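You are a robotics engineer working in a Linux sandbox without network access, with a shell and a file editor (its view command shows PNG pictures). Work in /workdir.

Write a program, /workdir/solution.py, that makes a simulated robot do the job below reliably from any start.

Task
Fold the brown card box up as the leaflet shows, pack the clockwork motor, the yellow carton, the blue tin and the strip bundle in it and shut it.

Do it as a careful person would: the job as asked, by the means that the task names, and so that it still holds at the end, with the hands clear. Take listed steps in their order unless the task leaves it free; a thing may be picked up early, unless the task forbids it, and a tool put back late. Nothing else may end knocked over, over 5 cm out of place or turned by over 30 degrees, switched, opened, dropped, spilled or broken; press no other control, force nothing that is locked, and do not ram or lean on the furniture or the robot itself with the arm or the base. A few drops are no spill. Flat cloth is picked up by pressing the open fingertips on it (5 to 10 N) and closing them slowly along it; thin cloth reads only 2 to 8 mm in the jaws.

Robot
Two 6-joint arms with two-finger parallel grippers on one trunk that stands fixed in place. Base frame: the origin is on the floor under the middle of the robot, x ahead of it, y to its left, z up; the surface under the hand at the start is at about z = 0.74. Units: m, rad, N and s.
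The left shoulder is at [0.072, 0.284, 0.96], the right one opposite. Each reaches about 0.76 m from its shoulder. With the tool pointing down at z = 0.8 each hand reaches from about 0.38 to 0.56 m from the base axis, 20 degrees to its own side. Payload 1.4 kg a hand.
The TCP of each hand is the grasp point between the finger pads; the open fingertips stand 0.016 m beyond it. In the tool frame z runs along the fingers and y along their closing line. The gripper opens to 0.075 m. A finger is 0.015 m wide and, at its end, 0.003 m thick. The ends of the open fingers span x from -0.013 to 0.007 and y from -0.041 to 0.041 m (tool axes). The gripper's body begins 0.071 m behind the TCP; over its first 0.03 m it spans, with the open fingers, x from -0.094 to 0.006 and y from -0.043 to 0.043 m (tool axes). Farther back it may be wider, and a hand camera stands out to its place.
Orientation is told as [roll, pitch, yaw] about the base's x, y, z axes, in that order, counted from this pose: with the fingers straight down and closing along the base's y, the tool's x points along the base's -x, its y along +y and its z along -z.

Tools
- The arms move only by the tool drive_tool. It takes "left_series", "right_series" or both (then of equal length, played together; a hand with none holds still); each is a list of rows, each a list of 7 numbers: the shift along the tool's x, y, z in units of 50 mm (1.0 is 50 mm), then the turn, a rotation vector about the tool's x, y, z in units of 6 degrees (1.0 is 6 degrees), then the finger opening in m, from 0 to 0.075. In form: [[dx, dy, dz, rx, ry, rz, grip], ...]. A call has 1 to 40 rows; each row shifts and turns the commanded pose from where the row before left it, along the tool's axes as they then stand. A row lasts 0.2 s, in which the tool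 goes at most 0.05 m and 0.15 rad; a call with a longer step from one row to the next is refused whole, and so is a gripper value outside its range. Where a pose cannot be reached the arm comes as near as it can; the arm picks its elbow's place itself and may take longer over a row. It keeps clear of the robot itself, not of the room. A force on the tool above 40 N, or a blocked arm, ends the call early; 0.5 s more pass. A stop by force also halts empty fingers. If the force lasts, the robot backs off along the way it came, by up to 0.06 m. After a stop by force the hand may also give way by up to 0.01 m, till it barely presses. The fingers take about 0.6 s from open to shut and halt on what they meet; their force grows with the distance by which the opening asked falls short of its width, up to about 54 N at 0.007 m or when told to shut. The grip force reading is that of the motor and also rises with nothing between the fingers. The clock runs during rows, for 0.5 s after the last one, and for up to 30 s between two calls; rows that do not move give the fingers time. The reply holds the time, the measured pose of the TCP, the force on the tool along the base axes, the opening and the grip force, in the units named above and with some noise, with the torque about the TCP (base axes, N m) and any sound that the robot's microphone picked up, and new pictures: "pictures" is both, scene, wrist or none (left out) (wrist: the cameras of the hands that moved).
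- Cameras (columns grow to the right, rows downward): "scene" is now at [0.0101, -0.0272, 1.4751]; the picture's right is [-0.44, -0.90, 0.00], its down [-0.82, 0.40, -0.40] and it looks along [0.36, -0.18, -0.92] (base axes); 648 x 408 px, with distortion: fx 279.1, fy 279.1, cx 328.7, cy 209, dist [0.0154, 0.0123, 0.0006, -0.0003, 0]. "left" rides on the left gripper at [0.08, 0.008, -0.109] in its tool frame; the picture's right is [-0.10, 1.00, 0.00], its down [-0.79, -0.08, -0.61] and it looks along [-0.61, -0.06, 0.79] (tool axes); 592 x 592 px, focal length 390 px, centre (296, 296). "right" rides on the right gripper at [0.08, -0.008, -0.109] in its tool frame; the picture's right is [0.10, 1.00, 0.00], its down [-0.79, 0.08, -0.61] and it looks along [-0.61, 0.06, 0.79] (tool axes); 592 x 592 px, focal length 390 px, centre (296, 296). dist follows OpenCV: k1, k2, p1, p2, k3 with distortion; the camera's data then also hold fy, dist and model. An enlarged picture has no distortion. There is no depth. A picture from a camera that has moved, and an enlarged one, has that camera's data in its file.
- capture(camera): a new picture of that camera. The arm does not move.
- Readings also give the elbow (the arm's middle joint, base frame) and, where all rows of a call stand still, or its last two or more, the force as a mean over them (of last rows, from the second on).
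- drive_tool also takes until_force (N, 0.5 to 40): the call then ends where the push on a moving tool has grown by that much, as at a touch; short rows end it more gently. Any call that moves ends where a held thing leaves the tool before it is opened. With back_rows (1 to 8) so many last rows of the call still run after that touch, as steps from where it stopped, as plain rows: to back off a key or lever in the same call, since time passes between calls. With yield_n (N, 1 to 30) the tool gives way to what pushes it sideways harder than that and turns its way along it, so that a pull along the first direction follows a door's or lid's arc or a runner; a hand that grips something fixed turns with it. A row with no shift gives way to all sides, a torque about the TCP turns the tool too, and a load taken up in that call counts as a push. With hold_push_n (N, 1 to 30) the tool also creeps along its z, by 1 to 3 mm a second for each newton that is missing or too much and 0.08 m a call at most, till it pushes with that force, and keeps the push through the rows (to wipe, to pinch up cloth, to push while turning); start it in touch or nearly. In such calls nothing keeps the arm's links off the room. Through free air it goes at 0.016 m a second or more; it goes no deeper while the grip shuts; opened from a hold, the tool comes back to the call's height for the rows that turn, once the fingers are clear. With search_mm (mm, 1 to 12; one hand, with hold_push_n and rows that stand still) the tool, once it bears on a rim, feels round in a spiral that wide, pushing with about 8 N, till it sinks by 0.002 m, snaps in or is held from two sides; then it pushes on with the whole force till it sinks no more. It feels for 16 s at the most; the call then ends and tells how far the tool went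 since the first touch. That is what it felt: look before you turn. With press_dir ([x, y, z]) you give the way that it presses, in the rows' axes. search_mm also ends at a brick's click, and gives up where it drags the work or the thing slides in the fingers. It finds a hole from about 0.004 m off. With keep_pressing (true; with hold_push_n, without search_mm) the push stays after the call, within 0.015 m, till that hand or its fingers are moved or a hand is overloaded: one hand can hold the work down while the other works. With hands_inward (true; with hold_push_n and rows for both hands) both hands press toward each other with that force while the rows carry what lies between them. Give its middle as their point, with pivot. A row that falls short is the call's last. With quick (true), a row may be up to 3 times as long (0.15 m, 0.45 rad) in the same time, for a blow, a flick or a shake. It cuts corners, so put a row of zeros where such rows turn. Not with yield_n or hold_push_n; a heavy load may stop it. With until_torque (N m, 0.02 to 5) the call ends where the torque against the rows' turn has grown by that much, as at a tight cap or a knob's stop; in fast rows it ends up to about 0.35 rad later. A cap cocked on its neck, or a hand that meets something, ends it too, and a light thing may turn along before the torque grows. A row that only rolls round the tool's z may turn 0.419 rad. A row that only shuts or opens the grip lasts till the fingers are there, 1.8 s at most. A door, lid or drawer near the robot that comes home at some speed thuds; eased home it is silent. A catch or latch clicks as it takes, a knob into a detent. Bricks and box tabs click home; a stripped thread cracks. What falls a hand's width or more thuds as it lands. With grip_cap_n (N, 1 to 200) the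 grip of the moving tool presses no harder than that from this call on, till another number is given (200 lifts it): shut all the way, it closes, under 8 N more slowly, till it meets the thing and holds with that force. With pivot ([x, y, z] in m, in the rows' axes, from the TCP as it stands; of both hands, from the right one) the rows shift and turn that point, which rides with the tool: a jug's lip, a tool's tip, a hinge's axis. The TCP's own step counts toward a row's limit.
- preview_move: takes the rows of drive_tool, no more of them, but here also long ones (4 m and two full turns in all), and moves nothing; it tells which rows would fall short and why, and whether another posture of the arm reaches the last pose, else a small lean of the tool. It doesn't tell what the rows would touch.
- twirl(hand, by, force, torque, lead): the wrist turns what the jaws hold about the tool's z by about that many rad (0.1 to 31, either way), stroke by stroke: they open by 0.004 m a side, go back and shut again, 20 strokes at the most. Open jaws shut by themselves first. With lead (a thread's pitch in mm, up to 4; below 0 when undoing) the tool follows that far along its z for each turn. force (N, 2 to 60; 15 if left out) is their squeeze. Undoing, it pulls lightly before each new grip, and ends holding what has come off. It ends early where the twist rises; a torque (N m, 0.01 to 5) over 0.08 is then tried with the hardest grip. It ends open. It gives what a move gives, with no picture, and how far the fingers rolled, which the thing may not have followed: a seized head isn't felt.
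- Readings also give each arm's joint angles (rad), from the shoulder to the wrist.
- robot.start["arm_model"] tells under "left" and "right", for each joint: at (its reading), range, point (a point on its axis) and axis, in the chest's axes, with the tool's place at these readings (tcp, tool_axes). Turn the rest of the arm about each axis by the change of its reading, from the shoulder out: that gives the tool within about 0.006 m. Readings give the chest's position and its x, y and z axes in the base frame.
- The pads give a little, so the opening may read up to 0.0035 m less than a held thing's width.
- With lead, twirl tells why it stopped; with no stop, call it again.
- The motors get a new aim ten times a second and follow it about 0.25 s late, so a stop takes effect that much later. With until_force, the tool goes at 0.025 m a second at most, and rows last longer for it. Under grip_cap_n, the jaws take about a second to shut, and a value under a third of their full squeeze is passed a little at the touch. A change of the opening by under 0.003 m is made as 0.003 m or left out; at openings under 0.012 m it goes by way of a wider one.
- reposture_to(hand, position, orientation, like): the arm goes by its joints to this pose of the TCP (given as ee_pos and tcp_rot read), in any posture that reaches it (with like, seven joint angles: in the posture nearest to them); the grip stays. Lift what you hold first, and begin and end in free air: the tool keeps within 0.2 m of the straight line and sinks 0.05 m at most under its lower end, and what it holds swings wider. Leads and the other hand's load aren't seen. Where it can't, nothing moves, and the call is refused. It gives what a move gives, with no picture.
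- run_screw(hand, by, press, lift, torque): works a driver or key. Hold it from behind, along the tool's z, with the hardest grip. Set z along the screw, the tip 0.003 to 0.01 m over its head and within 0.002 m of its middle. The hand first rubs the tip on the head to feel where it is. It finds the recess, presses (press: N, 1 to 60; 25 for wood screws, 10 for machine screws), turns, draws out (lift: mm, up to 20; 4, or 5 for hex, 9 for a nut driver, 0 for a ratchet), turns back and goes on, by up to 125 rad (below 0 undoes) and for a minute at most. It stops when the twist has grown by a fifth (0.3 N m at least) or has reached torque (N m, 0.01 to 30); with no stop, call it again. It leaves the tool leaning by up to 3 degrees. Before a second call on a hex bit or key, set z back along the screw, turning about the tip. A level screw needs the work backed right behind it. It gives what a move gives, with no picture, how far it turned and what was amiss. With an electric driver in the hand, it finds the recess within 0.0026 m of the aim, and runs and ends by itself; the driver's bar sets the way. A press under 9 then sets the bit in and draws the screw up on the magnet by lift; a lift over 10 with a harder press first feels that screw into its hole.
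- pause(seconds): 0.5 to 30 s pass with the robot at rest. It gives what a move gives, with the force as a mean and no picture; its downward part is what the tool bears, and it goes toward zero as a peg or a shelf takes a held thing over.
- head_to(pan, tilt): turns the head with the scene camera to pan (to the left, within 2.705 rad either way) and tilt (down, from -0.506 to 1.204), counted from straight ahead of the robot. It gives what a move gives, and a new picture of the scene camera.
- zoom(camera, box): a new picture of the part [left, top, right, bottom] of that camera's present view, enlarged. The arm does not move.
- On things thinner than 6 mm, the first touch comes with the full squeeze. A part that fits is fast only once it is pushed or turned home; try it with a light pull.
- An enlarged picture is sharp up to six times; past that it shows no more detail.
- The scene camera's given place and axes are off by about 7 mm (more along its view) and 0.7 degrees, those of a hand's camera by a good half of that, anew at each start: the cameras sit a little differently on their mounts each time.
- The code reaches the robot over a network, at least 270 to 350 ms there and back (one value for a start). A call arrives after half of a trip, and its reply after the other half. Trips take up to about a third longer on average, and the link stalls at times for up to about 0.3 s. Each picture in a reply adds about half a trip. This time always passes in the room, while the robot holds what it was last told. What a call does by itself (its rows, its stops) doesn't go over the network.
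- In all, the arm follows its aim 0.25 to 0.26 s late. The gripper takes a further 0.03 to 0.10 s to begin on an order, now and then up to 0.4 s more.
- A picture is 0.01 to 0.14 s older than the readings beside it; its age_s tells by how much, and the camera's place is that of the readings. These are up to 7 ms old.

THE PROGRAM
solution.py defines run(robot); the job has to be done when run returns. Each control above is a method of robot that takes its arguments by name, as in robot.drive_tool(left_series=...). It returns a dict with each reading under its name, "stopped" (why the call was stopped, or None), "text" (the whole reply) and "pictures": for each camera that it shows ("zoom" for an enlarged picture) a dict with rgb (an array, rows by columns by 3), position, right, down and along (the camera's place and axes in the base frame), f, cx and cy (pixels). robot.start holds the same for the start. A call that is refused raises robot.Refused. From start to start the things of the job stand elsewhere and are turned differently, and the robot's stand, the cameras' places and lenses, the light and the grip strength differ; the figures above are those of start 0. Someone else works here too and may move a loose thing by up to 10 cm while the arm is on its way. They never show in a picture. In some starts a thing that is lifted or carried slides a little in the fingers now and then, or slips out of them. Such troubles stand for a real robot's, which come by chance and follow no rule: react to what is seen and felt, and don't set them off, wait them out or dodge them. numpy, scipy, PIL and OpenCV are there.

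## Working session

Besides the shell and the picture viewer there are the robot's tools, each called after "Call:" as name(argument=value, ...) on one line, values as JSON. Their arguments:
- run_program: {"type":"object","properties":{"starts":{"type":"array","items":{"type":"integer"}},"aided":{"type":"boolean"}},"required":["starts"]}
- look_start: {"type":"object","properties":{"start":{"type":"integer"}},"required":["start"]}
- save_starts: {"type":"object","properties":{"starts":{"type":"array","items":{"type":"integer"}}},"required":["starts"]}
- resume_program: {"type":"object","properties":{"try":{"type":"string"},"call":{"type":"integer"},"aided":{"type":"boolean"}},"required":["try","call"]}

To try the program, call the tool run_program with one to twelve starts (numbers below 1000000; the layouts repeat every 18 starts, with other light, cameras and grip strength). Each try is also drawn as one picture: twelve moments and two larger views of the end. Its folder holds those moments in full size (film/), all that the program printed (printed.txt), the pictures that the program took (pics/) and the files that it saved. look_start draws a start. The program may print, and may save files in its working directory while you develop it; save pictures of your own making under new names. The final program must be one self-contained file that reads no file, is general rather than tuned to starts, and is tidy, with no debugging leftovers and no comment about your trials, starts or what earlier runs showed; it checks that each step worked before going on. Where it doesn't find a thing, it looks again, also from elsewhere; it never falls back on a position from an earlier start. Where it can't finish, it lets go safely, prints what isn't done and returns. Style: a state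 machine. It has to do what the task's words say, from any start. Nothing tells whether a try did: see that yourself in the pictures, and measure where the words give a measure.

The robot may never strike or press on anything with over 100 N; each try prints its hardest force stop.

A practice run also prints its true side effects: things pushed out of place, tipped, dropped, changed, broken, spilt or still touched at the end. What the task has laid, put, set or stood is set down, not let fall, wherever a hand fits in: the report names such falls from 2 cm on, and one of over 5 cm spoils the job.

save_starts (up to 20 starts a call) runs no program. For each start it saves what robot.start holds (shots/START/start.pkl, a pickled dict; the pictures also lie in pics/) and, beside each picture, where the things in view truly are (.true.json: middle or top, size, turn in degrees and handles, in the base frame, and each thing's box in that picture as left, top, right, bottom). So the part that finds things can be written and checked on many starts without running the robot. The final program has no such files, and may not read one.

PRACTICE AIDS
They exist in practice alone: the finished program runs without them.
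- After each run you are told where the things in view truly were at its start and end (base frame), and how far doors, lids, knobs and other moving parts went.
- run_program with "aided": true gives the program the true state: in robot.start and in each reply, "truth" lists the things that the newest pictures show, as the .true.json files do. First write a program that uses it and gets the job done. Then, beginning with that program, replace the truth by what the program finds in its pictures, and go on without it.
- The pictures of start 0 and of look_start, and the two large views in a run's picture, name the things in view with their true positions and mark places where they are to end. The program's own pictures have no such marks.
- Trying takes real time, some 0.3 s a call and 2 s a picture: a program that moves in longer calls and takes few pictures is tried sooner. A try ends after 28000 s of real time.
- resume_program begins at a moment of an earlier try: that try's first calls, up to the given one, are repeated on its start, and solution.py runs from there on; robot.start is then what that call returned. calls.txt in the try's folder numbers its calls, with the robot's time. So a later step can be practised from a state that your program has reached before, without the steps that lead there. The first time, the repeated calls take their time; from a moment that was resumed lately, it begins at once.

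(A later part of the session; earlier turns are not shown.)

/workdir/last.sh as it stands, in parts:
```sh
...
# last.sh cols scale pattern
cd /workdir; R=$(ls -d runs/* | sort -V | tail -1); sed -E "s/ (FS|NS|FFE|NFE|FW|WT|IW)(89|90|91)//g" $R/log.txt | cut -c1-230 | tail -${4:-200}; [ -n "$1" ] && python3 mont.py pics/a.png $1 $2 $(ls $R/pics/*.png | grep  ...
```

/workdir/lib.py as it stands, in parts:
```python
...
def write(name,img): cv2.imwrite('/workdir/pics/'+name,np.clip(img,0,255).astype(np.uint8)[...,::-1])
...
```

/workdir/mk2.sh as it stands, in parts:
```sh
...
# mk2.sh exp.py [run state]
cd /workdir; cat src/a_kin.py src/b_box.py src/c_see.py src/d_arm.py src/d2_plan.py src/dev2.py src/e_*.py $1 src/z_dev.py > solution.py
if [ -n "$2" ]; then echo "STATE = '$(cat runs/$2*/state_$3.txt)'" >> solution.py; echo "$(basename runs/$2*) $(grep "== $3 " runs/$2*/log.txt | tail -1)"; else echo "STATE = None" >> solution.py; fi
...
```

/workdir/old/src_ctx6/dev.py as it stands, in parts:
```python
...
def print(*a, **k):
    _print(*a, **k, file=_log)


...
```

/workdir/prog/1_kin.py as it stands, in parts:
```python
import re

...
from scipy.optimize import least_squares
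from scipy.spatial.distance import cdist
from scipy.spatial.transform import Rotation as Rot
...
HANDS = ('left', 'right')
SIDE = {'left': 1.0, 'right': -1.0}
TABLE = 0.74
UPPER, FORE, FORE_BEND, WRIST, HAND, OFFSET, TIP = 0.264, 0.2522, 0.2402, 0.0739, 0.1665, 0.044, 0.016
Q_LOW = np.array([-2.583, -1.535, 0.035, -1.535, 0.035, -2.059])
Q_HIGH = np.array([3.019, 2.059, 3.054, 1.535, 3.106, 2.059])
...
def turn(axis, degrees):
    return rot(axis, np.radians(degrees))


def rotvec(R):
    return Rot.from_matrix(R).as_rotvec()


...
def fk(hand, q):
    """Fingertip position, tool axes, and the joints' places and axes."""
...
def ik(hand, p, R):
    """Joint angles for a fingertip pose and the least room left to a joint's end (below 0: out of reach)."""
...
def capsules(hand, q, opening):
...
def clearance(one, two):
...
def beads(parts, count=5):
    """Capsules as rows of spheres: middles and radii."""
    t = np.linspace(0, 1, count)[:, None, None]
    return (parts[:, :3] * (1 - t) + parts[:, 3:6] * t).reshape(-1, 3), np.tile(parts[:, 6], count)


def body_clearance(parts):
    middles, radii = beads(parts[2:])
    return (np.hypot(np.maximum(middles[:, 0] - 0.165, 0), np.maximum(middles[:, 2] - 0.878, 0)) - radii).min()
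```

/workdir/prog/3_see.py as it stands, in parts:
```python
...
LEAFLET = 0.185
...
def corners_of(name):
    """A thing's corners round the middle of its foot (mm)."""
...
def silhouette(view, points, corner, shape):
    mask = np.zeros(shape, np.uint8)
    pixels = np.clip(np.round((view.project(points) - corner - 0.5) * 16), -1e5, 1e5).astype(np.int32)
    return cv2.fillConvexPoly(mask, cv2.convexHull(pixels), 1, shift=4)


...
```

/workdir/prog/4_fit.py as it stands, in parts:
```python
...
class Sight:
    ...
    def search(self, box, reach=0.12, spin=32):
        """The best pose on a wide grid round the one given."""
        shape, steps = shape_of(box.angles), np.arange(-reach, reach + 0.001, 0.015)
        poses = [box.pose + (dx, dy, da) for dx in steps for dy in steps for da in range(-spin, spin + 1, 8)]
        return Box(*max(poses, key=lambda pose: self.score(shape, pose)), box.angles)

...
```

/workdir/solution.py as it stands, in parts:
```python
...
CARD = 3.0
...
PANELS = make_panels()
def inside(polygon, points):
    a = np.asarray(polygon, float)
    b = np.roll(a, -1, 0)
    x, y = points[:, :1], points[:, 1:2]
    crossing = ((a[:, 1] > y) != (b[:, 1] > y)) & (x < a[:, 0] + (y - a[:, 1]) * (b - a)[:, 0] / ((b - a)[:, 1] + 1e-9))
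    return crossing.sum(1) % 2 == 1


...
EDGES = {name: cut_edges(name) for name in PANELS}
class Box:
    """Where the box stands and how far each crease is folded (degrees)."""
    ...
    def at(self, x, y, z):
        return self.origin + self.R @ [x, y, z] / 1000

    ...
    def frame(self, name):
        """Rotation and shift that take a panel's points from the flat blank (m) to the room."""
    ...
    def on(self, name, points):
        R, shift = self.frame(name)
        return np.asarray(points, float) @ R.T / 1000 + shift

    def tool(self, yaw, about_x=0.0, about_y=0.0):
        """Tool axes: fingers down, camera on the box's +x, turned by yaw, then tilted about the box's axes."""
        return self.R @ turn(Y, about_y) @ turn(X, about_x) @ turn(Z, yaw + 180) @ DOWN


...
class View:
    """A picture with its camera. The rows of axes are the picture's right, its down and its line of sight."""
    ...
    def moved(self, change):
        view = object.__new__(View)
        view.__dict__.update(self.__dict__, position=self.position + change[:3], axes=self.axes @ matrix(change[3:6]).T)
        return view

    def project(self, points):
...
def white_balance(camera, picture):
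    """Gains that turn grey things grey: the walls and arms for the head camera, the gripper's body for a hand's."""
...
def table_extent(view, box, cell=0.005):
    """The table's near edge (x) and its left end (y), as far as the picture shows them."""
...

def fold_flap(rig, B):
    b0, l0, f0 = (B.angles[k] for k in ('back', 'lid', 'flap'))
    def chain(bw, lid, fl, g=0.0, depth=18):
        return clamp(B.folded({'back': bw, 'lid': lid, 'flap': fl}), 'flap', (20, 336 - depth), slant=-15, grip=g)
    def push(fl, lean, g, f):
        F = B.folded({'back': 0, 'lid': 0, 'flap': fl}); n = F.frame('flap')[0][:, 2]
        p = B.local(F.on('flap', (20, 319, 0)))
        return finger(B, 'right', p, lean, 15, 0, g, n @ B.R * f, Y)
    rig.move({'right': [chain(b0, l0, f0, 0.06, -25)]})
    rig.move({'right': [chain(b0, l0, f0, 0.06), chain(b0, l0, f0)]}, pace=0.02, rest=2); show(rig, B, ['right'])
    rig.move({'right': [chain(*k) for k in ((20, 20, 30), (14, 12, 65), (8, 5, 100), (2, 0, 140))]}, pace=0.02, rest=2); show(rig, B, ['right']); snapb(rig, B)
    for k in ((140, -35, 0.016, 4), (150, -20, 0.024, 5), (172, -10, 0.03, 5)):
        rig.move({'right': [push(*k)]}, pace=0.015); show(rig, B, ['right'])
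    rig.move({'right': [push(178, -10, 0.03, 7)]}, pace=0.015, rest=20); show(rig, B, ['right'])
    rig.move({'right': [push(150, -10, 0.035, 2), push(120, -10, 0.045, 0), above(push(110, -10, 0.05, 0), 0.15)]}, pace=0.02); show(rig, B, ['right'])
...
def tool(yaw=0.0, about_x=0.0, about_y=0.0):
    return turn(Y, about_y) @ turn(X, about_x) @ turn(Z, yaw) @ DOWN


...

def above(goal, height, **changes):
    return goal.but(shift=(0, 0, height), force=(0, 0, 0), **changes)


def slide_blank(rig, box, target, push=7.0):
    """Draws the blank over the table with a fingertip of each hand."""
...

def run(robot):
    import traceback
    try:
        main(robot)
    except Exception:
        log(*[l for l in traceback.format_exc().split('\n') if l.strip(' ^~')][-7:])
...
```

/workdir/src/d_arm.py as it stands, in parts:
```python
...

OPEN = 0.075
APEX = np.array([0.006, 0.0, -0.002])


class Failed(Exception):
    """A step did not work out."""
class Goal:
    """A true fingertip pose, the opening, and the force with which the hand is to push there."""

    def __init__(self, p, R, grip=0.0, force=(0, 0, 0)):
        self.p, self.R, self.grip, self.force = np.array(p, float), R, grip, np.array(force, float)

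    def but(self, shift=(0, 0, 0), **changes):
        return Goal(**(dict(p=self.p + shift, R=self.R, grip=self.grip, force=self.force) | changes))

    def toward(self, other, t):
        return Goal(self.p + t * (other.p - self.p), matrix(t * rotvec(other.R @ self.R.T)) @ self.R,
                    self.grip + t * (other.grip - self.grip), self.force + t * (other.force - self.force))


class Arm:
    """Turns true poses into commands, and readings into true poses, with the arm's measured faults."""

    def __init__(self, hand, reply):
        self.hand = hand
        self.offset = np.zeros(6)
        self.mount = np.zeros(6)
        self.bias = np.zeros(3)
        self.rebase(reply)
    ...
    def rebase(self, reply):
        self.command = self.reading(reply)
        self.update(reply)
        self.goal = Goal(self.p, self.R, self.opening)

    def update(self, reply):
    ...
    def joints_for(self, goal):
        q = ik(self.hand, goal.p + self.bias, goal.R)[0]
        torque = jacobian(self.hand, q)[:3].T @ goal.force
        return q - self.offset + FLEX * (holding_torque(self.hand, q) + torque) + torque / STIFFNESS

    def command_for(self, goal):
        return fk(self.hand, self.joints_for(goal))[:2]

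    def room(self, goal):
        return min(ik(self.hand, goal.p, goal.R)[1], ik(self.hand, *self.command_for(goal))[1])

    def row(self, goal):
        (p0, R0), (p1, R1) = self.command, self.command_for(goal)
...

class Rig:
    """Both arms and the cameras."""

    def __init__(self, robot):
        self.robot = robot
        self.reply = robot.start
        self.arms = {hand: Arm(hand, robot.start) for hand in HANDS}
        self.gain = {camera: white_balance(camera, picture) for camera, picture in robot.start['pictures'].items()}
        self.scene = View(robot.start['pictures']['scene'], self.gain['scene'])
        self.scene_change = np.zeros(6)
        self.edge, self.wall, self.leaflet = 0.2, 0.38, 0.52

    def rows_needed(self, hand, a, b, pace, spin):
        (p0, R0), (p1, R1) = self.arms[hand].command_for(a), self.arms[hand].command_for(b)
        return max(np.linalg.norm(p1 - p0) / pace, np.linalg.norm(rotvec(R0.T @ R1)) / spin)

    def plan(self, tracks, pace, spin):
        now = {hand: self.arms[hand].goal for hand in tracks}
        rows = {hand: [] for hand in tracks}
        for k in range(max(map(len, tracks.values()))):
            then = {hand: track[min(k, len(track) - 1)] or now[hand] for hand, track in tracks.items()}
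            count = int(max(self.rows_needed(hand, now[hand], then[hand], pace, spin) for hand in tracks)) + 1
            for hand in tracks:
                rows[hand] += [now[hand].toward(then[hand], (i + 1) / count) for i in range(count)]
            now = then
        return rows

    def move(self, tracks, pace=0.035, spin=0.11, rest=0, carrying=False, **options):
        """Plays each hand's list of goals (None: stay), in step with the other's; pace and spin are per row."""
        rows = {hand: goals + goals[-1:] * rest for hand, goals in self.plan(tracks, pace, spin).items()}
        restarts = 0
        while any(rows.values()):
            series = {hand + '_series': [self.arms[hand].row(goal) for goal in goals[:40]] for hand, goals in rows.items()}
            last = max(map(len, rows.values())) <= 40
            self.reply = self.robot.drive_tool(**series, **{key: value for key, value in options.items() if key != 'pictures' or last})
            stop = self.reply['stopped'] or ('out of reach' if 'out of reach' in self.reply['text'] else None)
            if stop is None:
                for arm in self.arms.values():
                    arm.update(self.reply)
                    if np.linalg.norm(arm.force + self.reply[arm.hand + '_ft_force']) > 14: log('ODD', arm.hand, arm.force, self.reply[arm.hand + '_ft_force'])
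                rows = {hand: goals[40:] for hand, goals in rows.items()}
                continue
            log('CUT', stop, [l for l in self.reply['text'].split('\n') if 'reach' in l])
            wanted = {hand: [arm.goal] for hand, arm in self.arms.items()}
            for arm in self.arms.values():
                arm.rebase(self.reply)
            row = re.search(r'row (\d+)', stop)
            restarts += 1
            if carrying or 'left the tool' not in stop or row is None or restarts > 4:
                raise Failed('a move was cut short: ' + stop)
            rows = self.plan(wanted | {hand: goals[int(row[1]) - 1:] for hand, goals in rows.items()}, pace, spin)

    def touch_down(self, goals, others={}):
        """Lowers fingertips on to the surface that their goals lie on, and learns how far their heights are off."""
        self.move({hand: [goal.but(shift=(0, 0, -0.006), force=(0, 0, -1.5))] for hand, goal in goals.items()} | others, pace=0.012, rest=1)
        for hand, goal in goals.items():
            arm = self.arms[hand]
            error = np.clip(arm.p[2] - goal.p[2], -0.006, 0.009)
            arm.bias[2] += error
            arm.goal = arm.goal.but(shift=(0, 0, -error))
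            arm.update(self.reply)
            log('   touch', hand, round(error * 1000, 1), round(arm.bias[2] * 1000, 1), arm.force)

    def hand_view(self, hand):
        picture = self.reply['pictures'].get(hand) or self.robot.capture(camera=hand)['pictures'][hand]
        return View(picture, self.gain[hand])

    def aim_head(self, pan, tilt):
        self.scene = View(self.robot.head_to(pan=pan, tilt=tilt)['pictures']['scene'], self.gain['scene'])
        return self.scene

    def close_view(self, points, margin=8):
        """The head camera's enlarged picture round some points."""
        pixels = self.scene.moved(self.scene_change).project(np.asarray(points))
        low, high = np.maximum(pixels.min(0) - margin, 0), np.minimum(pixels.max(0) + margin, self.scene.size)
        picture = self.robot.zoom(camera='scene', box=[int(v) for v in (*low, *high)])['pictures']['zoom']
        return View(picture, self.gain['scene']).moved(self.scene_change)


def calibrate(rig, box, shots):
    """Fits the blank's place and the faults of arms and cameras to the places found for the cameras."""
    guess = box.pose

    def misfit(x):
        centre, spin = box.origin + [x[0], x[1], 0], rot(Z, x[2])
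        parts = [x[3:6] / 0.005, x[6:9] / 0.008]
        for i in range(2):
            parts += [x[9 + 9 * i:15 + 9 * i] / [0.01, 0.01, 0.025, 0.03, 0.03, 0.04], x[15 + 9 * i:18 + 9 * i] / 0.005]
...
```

View /workdir/pics/a.png

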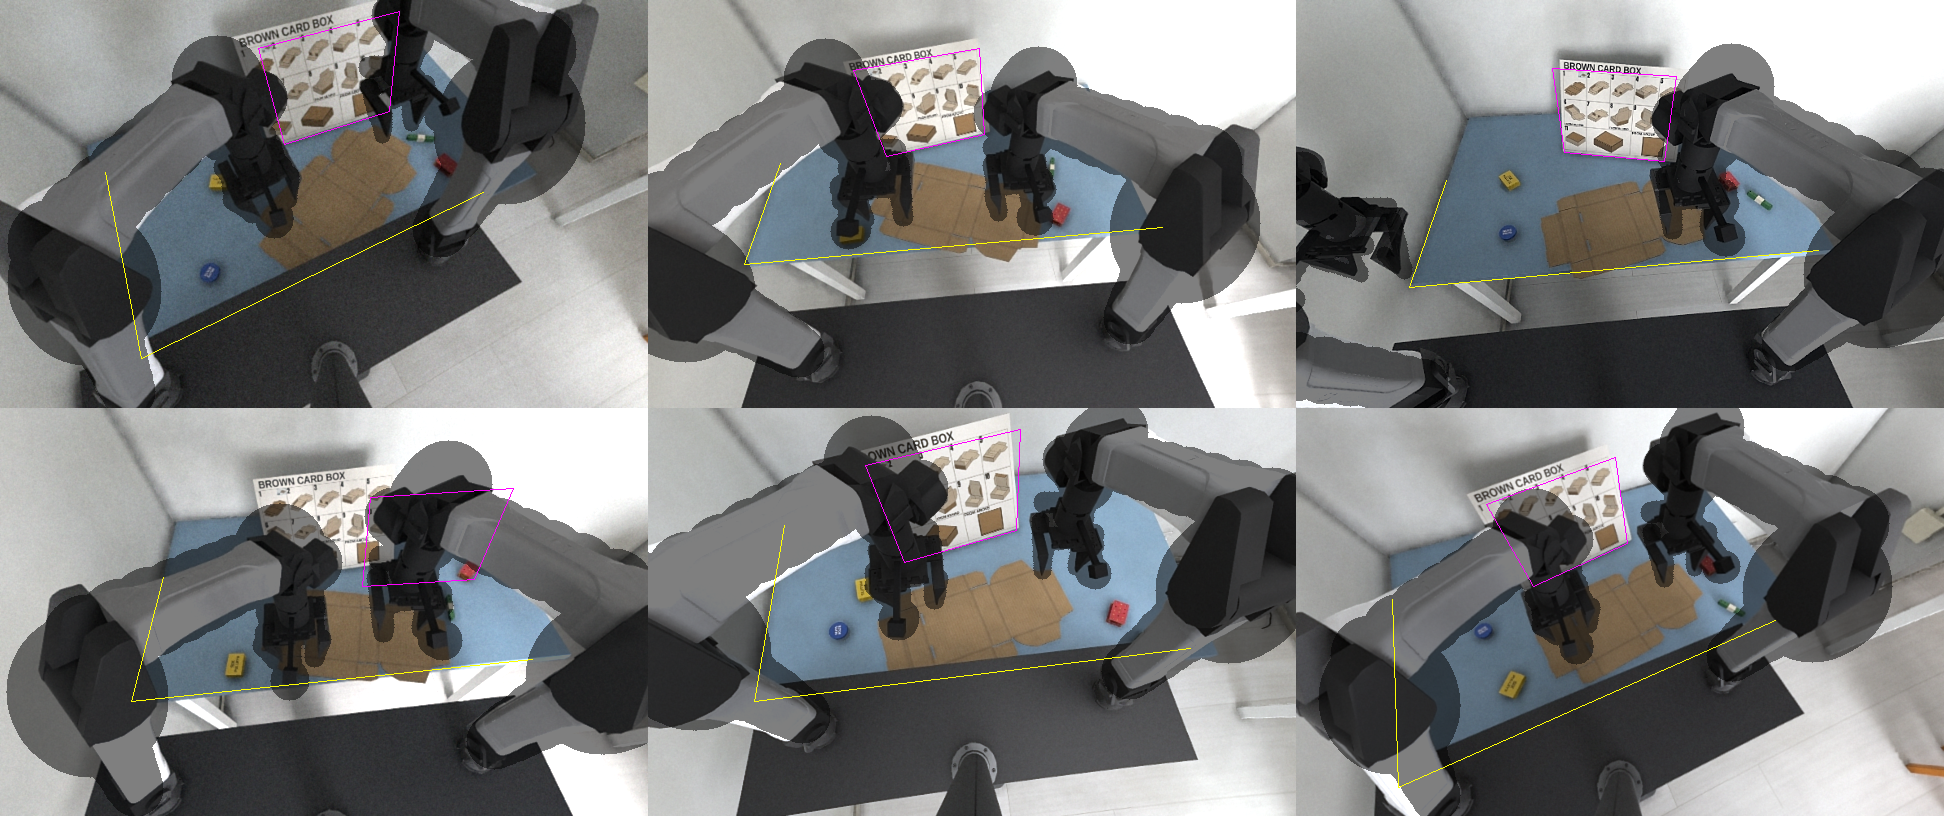

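```bash
cd /workdir && python3 - <<'EOF'
import glob,re
s=open(glob.glob('runs/062*/solution.py')[0]).read()
print(s[s.rindex('def fold_flap'):s.index('def run(robot)')][:2600])
EOF
cut -c1-200 runs/062*/log.txt | sed -E "s/ (FS|NS|FFE|NFE|FW|WT|IW)(89|90|91)//g"; grep -m3 -A3 heard runs/051*/log.txt | cut -c1-300 | head -8; grep -o "\[.stopped.*" runs/051*/log.txt | cut -c1-500
```

```text
def fold_flap(rig, B):
    b0, l0, f0 = (B.angles[k] for k in ('back', 'lid', 'flap'))
    def chain(bw, lid, fl, g=0.0, depth=18):
        return clamp(B.folded({'back': bw, 'lid': lid, 'flap': fl}), 'flap', (20, 336 - depth), slant=-15, grip=g)
    def push(fl, lean, g, f):
        F = B.folded({'back': 0, 'lid': 0, 'flap': fl}); n = F.frame('flap')[0][:, 2]
        p = B.local(F.on('flap', (20, 319, 0)))
        return finger(B, 'right', p, lean, 15, 0, g, n @ B.R * f, Y)
    rig.move({'right': [chain(b0, l0, f0, 0.06, -25)]})
    rig.move({'right': [chain(b0, l0, f0, 0.06), chain(b0, l0, f0)]}, pace=0.02, rest=2); show(rig, B, ['right'])
    rig.move({'right': [chain(*k) for k in ((20, 20, 30), (14, 12, 65), (8, 5, 100), (2, 0, 140))]}, pace=0.02, rest=2); show(rig, B, ['right']); snapb(rig, B)
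    for k in ((140, -35, 0.016, 4), (150, -20, 0.024, 5), (172, -10, 0.03, 5)):
        rig.move({'right': [push(*k)]}, pace=0.015); show(rig, B, ['right'])
    rig.move({'right': [push(178, -10, 0.03, 7)]}, pace=0.015, rest=20); show(rig, B, ['right'])
    rig.move({'right': [push(150, -10, 0.035, 2), push(120, -10, 0.045, 0), above(push(110, -10, 0.05, 0), 0.15)]}, pace=0.02); show(rig, B, ['right'])
def now(rig):
    T = truth(rig); rig.pose = T.pose
    return T.folded({})


def push_far_side(rig, B):
    th0 = B.angles['far']
    def push(a, y, lean, t, yaw, f=None, gap=0):
        c, s = cs(a); w = cs(t + 7); f = min(5.5, (a - th0) * 0.2) if f is None else f
        if a < 95 + t: x, z = -91.5 - 55.3 * c - 1.5 * s - 14 * w[1] - 3, 1.5 + 55.3 * s - 1.5 * c - 14 * w[0]
        else: x, z = -91.5 - 42 * c - 4.5 * s, 1.5 + 42 * s - 1.5 * c
        d = np.array([cs(min(90 - a, 20))[0], 0, cs(min(90 - a, 20))[1]])
        return finger(B, 'left', (x - gap, y, max(z, 3)), lean, t, yaw, force=f * d / (d @ [s, 0, c]))
    k = choose(lambda *k: room(rig, 'left', [push(th0, *k, gap=12), push(138, *k)]), (-25, -40), (30, 20, 40), (5, 10, 15, 20, 25), (90, 105))
    hold = holder(rig, 'right', B, (-15, 0, 15), (30, 45, 60), (-3, 0, -18), [push(a, *k) for a in (50, 90, 138)], [B, B.folded({'far': 135})])
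    rig.move({'right': [above(hold, 0.08), above(hold, 0.01), hold.but(force=(0, 0, -18))], 'left': [above(push(th0, *k, gap=12), 0.05), push(th0, *k, gap=12), None]}); show(rig, B)
    rig.move({'left': [push(a, *k) for a in (th0, 30, 40, 50, 60, 75, 90, 105, 120, 138)], 'right': [hold]}, pace=0.015); show(rig, B)
    crease_side(rig, B, 'far', k, hold)
    B = now(rig)
    push = lambda a, y, *k, **o: against(B.folded({'near': a}), 'near', (134, y), attitude(B, 'lef
458 r[22 242 170]e[-0 1 1]F[-1 -1 -2]o2.1 | 0 -0 -0 FBE92 NBE92 BW25 LID26 FWG85 NWG85
465 r[20 267 28]e[-3 -3 0]F[0 1 -0]o2.1 | -0 -0 0 FBE92 NBE92 BW25 LID3 FWG85 NWG85 FL134
470 r[-7 335 122]e[-2 0 0]F[-0 -0 -0] | -0 -0 0 FBE92 NBE92 BW25 LID10 FWG85 NWG85 FL76
== flap2 call 194
474 l[-5 -78 47]e[-0 -2 -0]F[0 0 -3]o12.9 r[-7 335 121]e[-2 0 0]F[-0 -0 -0] | -0 -4 -1 FBE92 NBE92 BW25 LID11 FWG85 NWG85 FL76
== hold_top call 195
   !! body right 2 5 -0.005
481 l[-4 -75 47]e[0 -3 -1]F[-0 0 -3]o12.6 r[-3 51 118]e[-3 1 -1]F[0 -2 -1] | 1 0 -1/1 FBE92 NBE92 BW82 LID42 FWG85 NWG85 FL76
== up call 198
483 l[-4 -75 47]e[0 -3 -1]F[0 0 -3]o12.6 r[-2 31 111]e[-2 7 -2]F[0 -2 -2] | 1 0 -1/1 FBE92 NBE92 BW90 LID44 FWG86 NWG86 FL76
485 l[-5 -77 46]e[-0 -5 -1]F[-0 1 -3]o12.3 r[0 26 104]e[0 21 0]F[-1 -5 -5] | 2 -3 -2 FBE92 NBE92 BW90 LID49 FWG87 NWG87 FL76
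487 l[-5 -80 47]e[-1 -9 -1]F[-0 1 -3]o12.3 r[-0 23 105]e[-0 29 13]F[-1 -8 -10] | 1 -7 -1 FBE92 NBE92 BW90 LID49 FWG87 NWG87 FL77
489 l[-5 -81 47]e[-1 -10 -1]F[-0 1 -3]o12.3 r[0 22 105]e[0 38 24]F[-2 -10 -15] | 2 -7 -1 FBE92 NBE92 BW90 LID49 FWG87 NWG87 FL77
== ajar call 206
494 l[-6 -159 107]e[0 0 1]F[-0 0 -0]o21.3 r[1 25 97]e[1 3 -8]F[0 0 0] | 2 -7 -1 FBE92 NBE92 BW89 LID55 FWG87 NWG87 FL77
498 r[-4 -9 66]e[0 6 7]F[-1 -2 -7] | -4 -26 -1 FBE92 NBE92 BW90 LID84 FWG88 NWG88 FL48
503 r[-5 -12 65]e[-0 3 6]F[-1 -1 -18] | -4 -27 -1 FBE92 NBE92 BW90 LID88 FWG88 NWG88 FL14
508 r[-8 300 200]e[-3 0 -1]F[0 0 1] | -3 -36 -1 FBE92 NBE92 BW90 LID53 FWG85 NWG85 FL38
508 r[-8 300 200]e[-3 0 -1]F[0 0 1] | -3 -36 -1 FBE92 NBE92 BW90 LID53 FWG85 NWG85 FL38
== close_lid call 216
   # heard: click, click
286 l[2 -76 61]e[2 -0 3]F[0 -0 -11] | 0 0 0 FS89 NS89 FFE90 NFE90 FW90 WT81 IW98 FBE-15 NBE-23 BW2
288 l[2 -76 61]e[2 0 3]F[0 -0 -19] | 0 0 0 FS89 NS89 FFE90 NFE90 FW90 WT86 IW94 FBE-15 NBE-23 BW2
290 l[4 -78 57]e[4 -2 -1]F[1 -1 -28] | 0 0 0 FS89 NS89 FFE90 NFE90 FW90 WT90 IW90 FBE-15 NBE-23 BW2
['stopped', 'text', 't', 'left_ee_pos', 'left_tcp_rot', 'left_ft_force', 'left_mean force', 'left_wrist_torque', 'left_opening', 'left_grasp_force', 'left_joint angles', 'left_elbow', 'right_ee_pos', 'right_tcp_rot', 'right_ft_force', 'right_mean force', 'right_wrist_torque', 'right_opening', 'right_grasp_force', 'right_joint angles', 'right_elbow', "left joints allow a turn about the tool's z of", 'chest position', 'chest axes', 'head pan, tilt', 'truth', 'pictures']
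```

```bash
cd /workdir && python3 - <<'EOF'
import glob,re
s=open(glob.glob('runs/062*/solution.py')[0]).read()
i=s.rindex('def flap2'); print(s[i:i+900])
a=open('src/d_arm.py').read()
head=a[:a.index('class Rig:')]
head=head.replace("OPEN = 0.075\n","OPEN = 0.075\nFREE = (0, 0, 0)\n").replace("force=(0, 0, 0)","force=FREE")
head=head.replace('''    def room(self, goal):
        return min(ik(self.hand, goal.p, goal.R)[1], ik(self.hand, *self.command_for(goal))[1])

''','')
head=head.replace('''class Arm:''','''def above(goal, height, **changes):
    return goal.but(shift=(0, 0, height), force=FREE, **changes)


class Arm:''')
rig='''class Rig:
    """Both arms, the cameras, and what is known of the room."""

    def __init__(self, robot):
        self.robot = robot
        self.reply = robot.start
        self.arms = {hand: Arm(hand, robot.start) for hand in HANDS}
        self.gain = {camera: white_balance(camera, picture) for camera, picture in robot.start['pictures'].items()}
        self.scene = View(robot.start['pictures']['scene'], self.gain['scene'])
        self.scene_change = np.zeros(6)
        self.edge, self.wall = table_extent(self.scene)
        self.wall = max(self.wall, 0.36)
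        self.box = self.leaflet = None
        self.things = {}
        self.clicks = 0

    def rows_needed(self, hand, a, b, pace, spin):
        (p0, R0), (p1, R1) = self.arms[hand].command_for(a), self.arms[hand].command_for(b)
        return max(np.linalg.norm(p1 - p0) / pace, np.linalg.norm(rotvec(R0.T @ R1)) / spin)

    def plan(self, tracks, pace, spin):
        now = {hand: self.arms[hand].goal for hand in tracks}
        rows = {hand: [] for hand in tracks}
        for k in range(max(map(len, tracks.values()))):
            then = {hand: track[min(k, len(track) - 1)] for hand, track in tracks.items()}
            count = int(max(self.rows_needed(hand, now[hand], then[hand], pace, spin) for hand in tracks)) + 1
            for hand in tracks:
                rows[hand] += [now[hand].toward(then[hand], (i + 1) / count) for i in range(count)]
            now = then
        return rows

    def move(self, tracks, pace=0.035, spin=0.11, rest=0, carrying=False, **options):
        """Plays each hand's list of goals in step with the other's; pace and spin are per row, rest is in rows."""
        rows = {hand: goals + goals[-1:] * rest for hand, goals in self.plan(tracks, pace, spin).items()}
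        restarts = 0
        while any(rows.values()):
            series = {hand + '_series': [self.arms[hand].row(goal) for goal in goals[:40]] for hand, goals in rows.items()}
            self.reply = self.robot.drive_tool(**series, **options)
            self.clicks += sum(line.count('click') for line in self.reply['text'].splitlines() if line.startswith('heard'))
            stop = self.reply['stopped'] or ('out of reach' if 'out of reach' in self.reply['text'] else None)
            if stop is None:
                for arm in self.arms.values():
                    arm.update(self.reply)
                rows = {hand: goals[40:] for hand, goals in rows.items()}
                continue
            wanted = {hand: [arm.goal] for hand, arm in self.arms.items()}
            for arm in self.arms.values():
                arm.rebase(self.reply)
            row = re.search(r'row (\\d+)', stop)
            restarts += 1
            if carrying or 'left the tool' not in stop or row is None or restarts > 4:
                raise Failed('a move was cut short: ' + stop)
            rows = self.plan(wanted | {hand: goals[int(row[1]) - 1:] for hand, goals in rows.items()}, pace, spin)

    def touch_down(self, hand, goal):
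        """Lowers the fingertips on to the surface that their goal lies on, and learns how far their height is off."""
        self.move({hand: [goal.but(shift=(0, 0, -0.006), force=(0, 0, -1.5))]}, pace=0.012, rest=1)
        arm = self.arms[hand]
        error = np.clip(arm.p[2] - goal.p[2], -0.006, 0.009)
        arm.bias[2] += error
        arm.goal = arm.goal.but(shift=(0, 0, -error))
        arm.update(self.reply)

    def hand_view(self, hand):
        return View(self.robot.capture(camera=hand)['pictures'][hand], self.gain[hand])

    def aim_head(self, pan, tilt):
        self.scene = View(self.robot.head_to(pan=pan, tilt=tilt)['pictures']['scene'], self.gain['scene'])
        self.scene_change = np.zeros(6)

    def wide_view(self):
        return View(self.robot.capture(camera='scene')['pictures']['scene'], self.gain['scene']).moved(self.scene_change)

    def close_view(self, points, margin=8):
        """The head camera's enlarged picture round some points."""
        pixels = self.scene.moved(self.scene_change).project(np.asarray(points))
        low, high = np.maximum(pixels.min(0) - margin, 0), np.minimum(pixels.max(0) + margin, self.scene.size)
        picture = self.robot.zoom(camera='scene', box=[int(v) for v in (*low, *high)])['pictures']['zoom']
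        return View(picture, self.gain['scene']).moved(self.scene_change)

    def hidden(self, view):
        """Where the arms and the robot's plate stand in a picture of the head camera."""
        plate = np.array([(x, y, 0.89) for x in (0.05, 0.162) for y in (-0.42, 0.42)])
        mask = silhouette(view, plate, 0, view.rgb.shape[:2])
        for arm in self.arms.values():
            middles, radii = beads(capsules(arm.hand, arm.q + arm.offset, arm.opening), 12)
            sizes = (radii + 0.015) * view.focal[0] / np.maximum((middles - view.position) @ view.axes[2], 0.05)
            for pixel, size in zip(np.clip(view.project(middles), -1e4, 1e4), sizes):
                cv2.circle(mask, (int(pixel[0]), int(pixel[1])), int(size), 1, -1)
        return mask > 0


'''
cal=a[a.index('def calibrate'):]
cal=re.sub(r"    log\('calibrated'.*\n","",cal)
open('prog/5_arm.py','w').write(head+rig+cal)
EOF
cat > prog/6_plan.py <<'EOF'
# ---------------------------------------------------------------- poses

AHEAD = Box(0, 0, 180)
BLADE = np.array([(6 - t * (13 + 0.75 * h), s * (3 + 0.123 * h), -h) for h in range(0, 80, 5) for t in np.linspace(0, 1, 5) for s in (1, -1)])


def cos_sin(degrees):
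    return np.cos(np.radians(degrees)), np.sin(np.radians(degrees))


def other_hand(hand):
    return HANDS[1 - HANDS.index(hand)]


def attitude(box, hand, lean, pitch, yaw):
    """Tool axes: the hand leans to its own side, pitches away from the robot, and has its camera toward the robot at yaw 0."""
    return box.tool(-SIDE[hand] * yaw, SIDE[hand] * lean, pitch)


def fingertip(box, point, R, grip=0.0, force=FREE, pad=None):
    """A goal in the box's axes for the shut fingertips, or for the tip of the finger on the side that pad points to."""
    p = box.at(*point) - 0.005 * np.clip(-5 * R[2, 0], -1, 1) * R[:, 0]
    if pad is not None:
        p -= np.sign(R[:, 1] @ box.R @ pad) * grip / 2 * R[:, 1]
    return Goal(p, R, grip, box.R @ np.array(force, float))


def finger(box, hand, point, lean, pitch, yaw, grip=0.0, force=FREE, pad=None):
    return fingertip(box, point, attitude(box, hand, lean, pitch, yaw), grip, force, pad)


def lengthwise(box, hand, y, z, lean, pitch, grip, force=FREE, pad=None):
    """A goal on the blank's middle line with the jaws closing along it; pad is the outer finger unless it is given."""
    R = turn(box.R @ X, SIDE[hand] * lean) @ box.tool(0, 0, pitch)
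    return fingertip(box, (0, y, z), R, grip, force, -SIDE[hand] * Y if pad is None else pad)


def first_touch(box, name, spot, R):
    """Where the shut fingers, with their tips at a spot of the flat blank, reach deepest into a panel's outer face (mm)."""
    M, shift = box.frame(name)
    local = np.vstack([(box.on(name, (*spot, 0)) + BLADE @ R.T / 1000 - shift) @ M * 1000, (*spot, 0)])
    local = local[inside(PANELS[name][3], local)]
    return local[local[:, 2].argmax()]


def against(box, name, spot, R, force=0.0, gap=0.0):
    """A goal for the shut fingers to lie against a panel's outer face."""
    inward = box.frame(name)[0][:, 2]
    return Goal(box.on(name, (*spot, -first_touch(box, name, spot, R)[2] - gap)), R, 0.0, inward * force)


def clamp(box, name, spot, facing, slant, grip=0.0, force=FREE):
    """A goal for the jaws on both faces of a panel, reaching in from the lid's end of the blank."""
    R = box.frame(name)[0] @ turn(Z, slant) @ np.column_stack([facing * X, facing * Z, -Y])
    return Goal(box.on(name, (*spot, CARD / 2)) + 0.003 * R[:, 0], R, grip, box.R @ np.array(force, float))


# ---------------------------------------------------------------- planning


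def panel_points(name, step=14.0):
    corners = np.array(PANELS[name][3], float)
    grid = np.stack(np.meshgrid(*[np.arange(a + 3, b, step) for a, b in zip(corners.min(0), corners.max(0))]), -1).reshape(-1, 2)
    points = np.vstack([grid[inside(corners, grid)], EDGES[name][0][::2], corners])
    return np.c_[points, np.full(len(points), CARD / 2)]


POINTS = {name: panel_points(name) for name in PANELS}
NOTHING = np.empty((0, 3))


def card_points(box):
    return np.vstack([box.on(name, POINTS[name]) for name in PANELS])


def raised_card(*boxes):
    points = np.vstack([card_points(box) for box in boxes])
    return points[points[:, 2] > TABLE + 0.015]


def thing_points(things):
    """Points on the tops of the things."""
    points = [NOTHING]
    for name, thing in things.items():
        rim = corners_of(name)[1::2]
        rim = np.vstack([rim + t * (np.roll(rim, 1, 0) - rim) for t in np.arange(0, 1, len(rim) / 16)])
        points.append(thing.on('base', np.vstack([rim, rim * [0.5, 0.5, 1]])))
    return np.vstack(points)


def leaflet_distance(rig, points):
    if rig.leaflet is None:
        return np.ones(len(points))
    beyond, along, height = rig.leaflet.local(points).T / 1000
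    return np.max([0.24 * height - beyond, np.abs(along) - LEAFLET, height - 0.32], 0)


def links(rig, hand, goals):
    """Capsules of an arm at its goals, both where it is told to go and where it comes to lie."""
    postures = [(rig.arms[hand].joints_for(goal), goal.grip) for goal in goals]
    postures += [(ik(hand, goal.p, goal.R)[0], goal.grip) for goal in goals if goal.force.any()]
    return np.vstack([capsules(hand, *posture) for posture in postures])


def room(rig, hand, goals, other=None, avoid=NOTHING, handled=NOTHING, load=0.0):
    """The least room (m) that an arm has at these goals: to its joints' ends, the robot, the room and the other arm's links.

    The whole arm, and a load of the given radius, keeps off the points to avoid; only the fingers may meet handled ones."""
    arm = rig.arms[hand]
    trees = [cKDTree(points) for points in (avoid, handled)]
    least = np.inf
    for goal in goals:
        told, (lies, play) = arm.joints_for(goal), ik(hand, goal.p, goal.R)
        least = min(least, 0.15 * min(play, (told - Q_LOW).min(), (Q_HIGH - told).min(), told[2] - FORE_BEND - 0.15))
        if least < -0.02:
            return least
        told, lies = capsules(hand, told, goal.grip), capsules(hand, lies, goal.grip)
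        (body, radii), (fingers, widths) = beads(lies[2:-4]), beads(lies[-4:], 9)
        whole, sizes = np.vstack([body, fingers, goal.p]), np.r_[radii, widths, load]
        least = min(least, body_clearance(told), body_clearance(lies), (body[:, 2] - radii).min() - TABLE - 0.005,
                    rig.wall + 0.02 - (body[:, 1] + radii).max(), (leaflet_distance(rig, whole) - sizes).min(),
                    (trees[0].query(whole, distance_upper_bound=0.09)[0] - sizes).min(),
                    (trees[1].query(body, distance_upper_bound=0.09)[0] - radii).min())
        if other is not None:
            least = min(least, clearance(np.vstack([told, lies]), other) - 0.01)
    return least


def choose(room_of, *ranges, enough=0.02):
    """Settings, one from each range, that leave enough room or else the most; a range lists its values by preference."""
    picks = (0,) * len(ranges)
    known = {}

    def merit(picks):
        if picks not in known:
            known[picks] = min(room_of(*[values[k] for values, k in zip(ranges, picks)]), enough) - 0.0006 * sum(picks)
        return known[picks]

    while merit(picks) < enough - 0.001:
        best = max([picks[:i] + (k,) + picks[i + 1:] for i, values in enumerate(ranges) for k in range(len(values))], key=merit)
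        if merit(best) <= merit(picks) < enough / 5:
            best = max(map(tuple, np.random.default_rng(len(known)).integers(list(map(len, ranges)), size=(40, len(ranges)))), key=merit)
        if merit(best) <= merit(picks):
            break
        picks = best
    return [values[k] for values, k in zip(ranges, picks)]


def travel(rig, hand, goal, load=0.0, **options):
    """Takes a hand through free air to a goal, on an arch over what is in the way."""
    start = rig.arms[hand].goal
    q0, q1 = ik(hand, start.p, start.R)[0], ik(hand, goal.p, goal.R)[0]
    other = links(rig, other_hand(hand), [rig.arms[other_hand(hand)].goal])
    card = NOTHING if rig.box is None else raised_card(rig.box)

    def way(up, ahead, aside):
        goals = []
        for t in np.linspace(0, 1, 11)[1:]:
            p, R = fk(hand, q0 + t * (q1 - q0))[:2]
            grip = start.grip + t * (goal.grip - start.grip)
            goals.append(Goal(p + np.sin(np.pi * t) ** 0.7 * np.array([ahead, aside, up]) * (t < 1), R, grip))
        return goals

    def space(*arch):
        goals = way(*arch)[:-1]
        return min(room(rig, hand, goals, other, card, load=load), min(g.p[2] for g in goals) - TABLE - 0.025 - load)

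    rig.move({hand: way(*choose(space, (0, 0.03, 0.06, 0.1, 0.14), (0, 0.04, -0.04, 0.08, -0.08), (0, 0.05, -0.05)))},
             pace=0.045, spin=0.14, carrying=load > 0, **options)


def park(rig, hand):
    """Takes a hand out of the head camera's view of the table."""
    arm = rig.arms[hand]
    place = (0.33, min(rig.wall - 0.13, 0.36) if hand == 'left' else -0.44, 1.03)
    for _ in range(2):
        if np.linalg.norm(arm.goal.p - place) > 0.01:
            travel(rig, hand, Goal(place, attitude(AHEAD, hand, 0, 15, 0), arm.goal.grip))
        if np.linalg.norm(arm.p - arm.goal.p) < 0.015:
            return
        arm.rebase(rig.reply)


def let_go(rig):
    """Frees both hands from whatever they hold or press on, and parks them."""
    for hand, arm in rig.arms.items():
        for _ in range(3):
            try:
                if arm.p[2] < TABLE + 0.25:
                    grip = min(arm.opening + 0.02, OPEN) if arm.opening > 0.001 else 0.0
                    here = Goal(arm.p, arm.R, grip)
                    rig.move({hand: [here, here, here.but(shift=0.02 * Z - 0.06 * arm.R[:, 2])]}, pace=0.02, grip_cap_n=200)
                park(rig, hand)
                break
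            except (Failed, rig.robot.Refused):
                arm.rebase(rig.reply)


class Stroke:
    """Goals that a hand runs through in one go. It may have to end with card in the jaws, or by finding the table."""

    def __init__(self, *goals, pace=0.035, rest=0, grips=False, lands=False):
        self.goals, self.pace, self.rest, self.grips, self.lands = list(goals), pace, rest, grips, lands


def key_goals(strokes):
    return [goal for stroke in strokes for goal in stroke.goals[::-2]]


def play(rig, hand, strokes):
    for stroke in strokes:
        if stroke.lands:
            rig.touch_down(hand, *stroke.goals)
        else:
            rig.move({hand: stroke.goals}, pace=stroke.pace, rest=stroke.rest)
        if stroke.grips and not 0.0008 < rig.arms[hand].opening < 0.012:
            raise Failed('the jaws did not get the card')


def perform(rig, hand, strokes):
    travel(rig, hand, strokes[0].goals[0])
    play(rig, hand, strokes)


def arrange(rig, hand, strokes, ways, hold, stances, card):
    """Settings for one hand's strokes and for the other hand's hold that keep them clear of each other and of the room."""
    helper, things = other_hand(hand), thing_points(rig.things) - 0.01 * Z
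    usual = links(rig, helper, [hold(*[values[0] for values in stances])])
    way = choose(lambda *way: room(rig, hand, key_goals(strokes(*way)), usual, things), *ways)
    busy, avoid = links(rig, hand, key_goals(strokes(*way))), np.vstack([things, card])
    return way, choose(lambda *stance: room(rig, helper, [hold(*stance)], busy, avoid), *stances)


EOF
sed -i 's/^from scipy.spatial.distance import cdist/from scipy.spatial import cKDTree/; s/^import re$/import re\nfrom collections import Counter, namedtuple\nfrom functools import partial/' prog/1_kin.py
```

```text
def flap2(rig, B):
    b0, l0, f0 = (B.angles[k] for k in ('back', 'lid', 'flap'))
    def chain(bw, lid, fl, g=0.0, depth=18):
        return clamp(B.folded({'back': bw, 'lid': lid, 'flap': fl}), 'flap', (20, 336 - depth), slant=-15, grip=g)
    rig.move({'right': [chain(b0, l0, f0, 0.06, -25)]})
    rig.move({'right': [chain(b0, l0, f0, 0.06), chain(b0, l0, f0)]}, pace=0.02, rest=2); show(rig, B, ['right'])
    rig.move({'right': [chain(*k) for k in ((20, 20, 30), (14, 12, 65), (8, 5, 100), (2, 0, END))]}, pace=0.02, rest=18); show(rig, B, ['right'])
    rig.move({'right': [chain(4, 4, 100), chain(8, 8, 80), chain(8, 8, 78, 0.05), chain(8, 8, 78, 0.05, -40), finger(B, 'right', (0, 335, 120), 50, 12, 0)]}, pace=0.02); snapb(rig, B); show(rig, B, ['right'])
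def horn(B, lean=22, g=0.018, dz=0, dy=0, force=(0, 0, 0)):
    c, s = cs(lean)
    return finger(B, 'left', (0, -73.4 + 10 * s + dy
```

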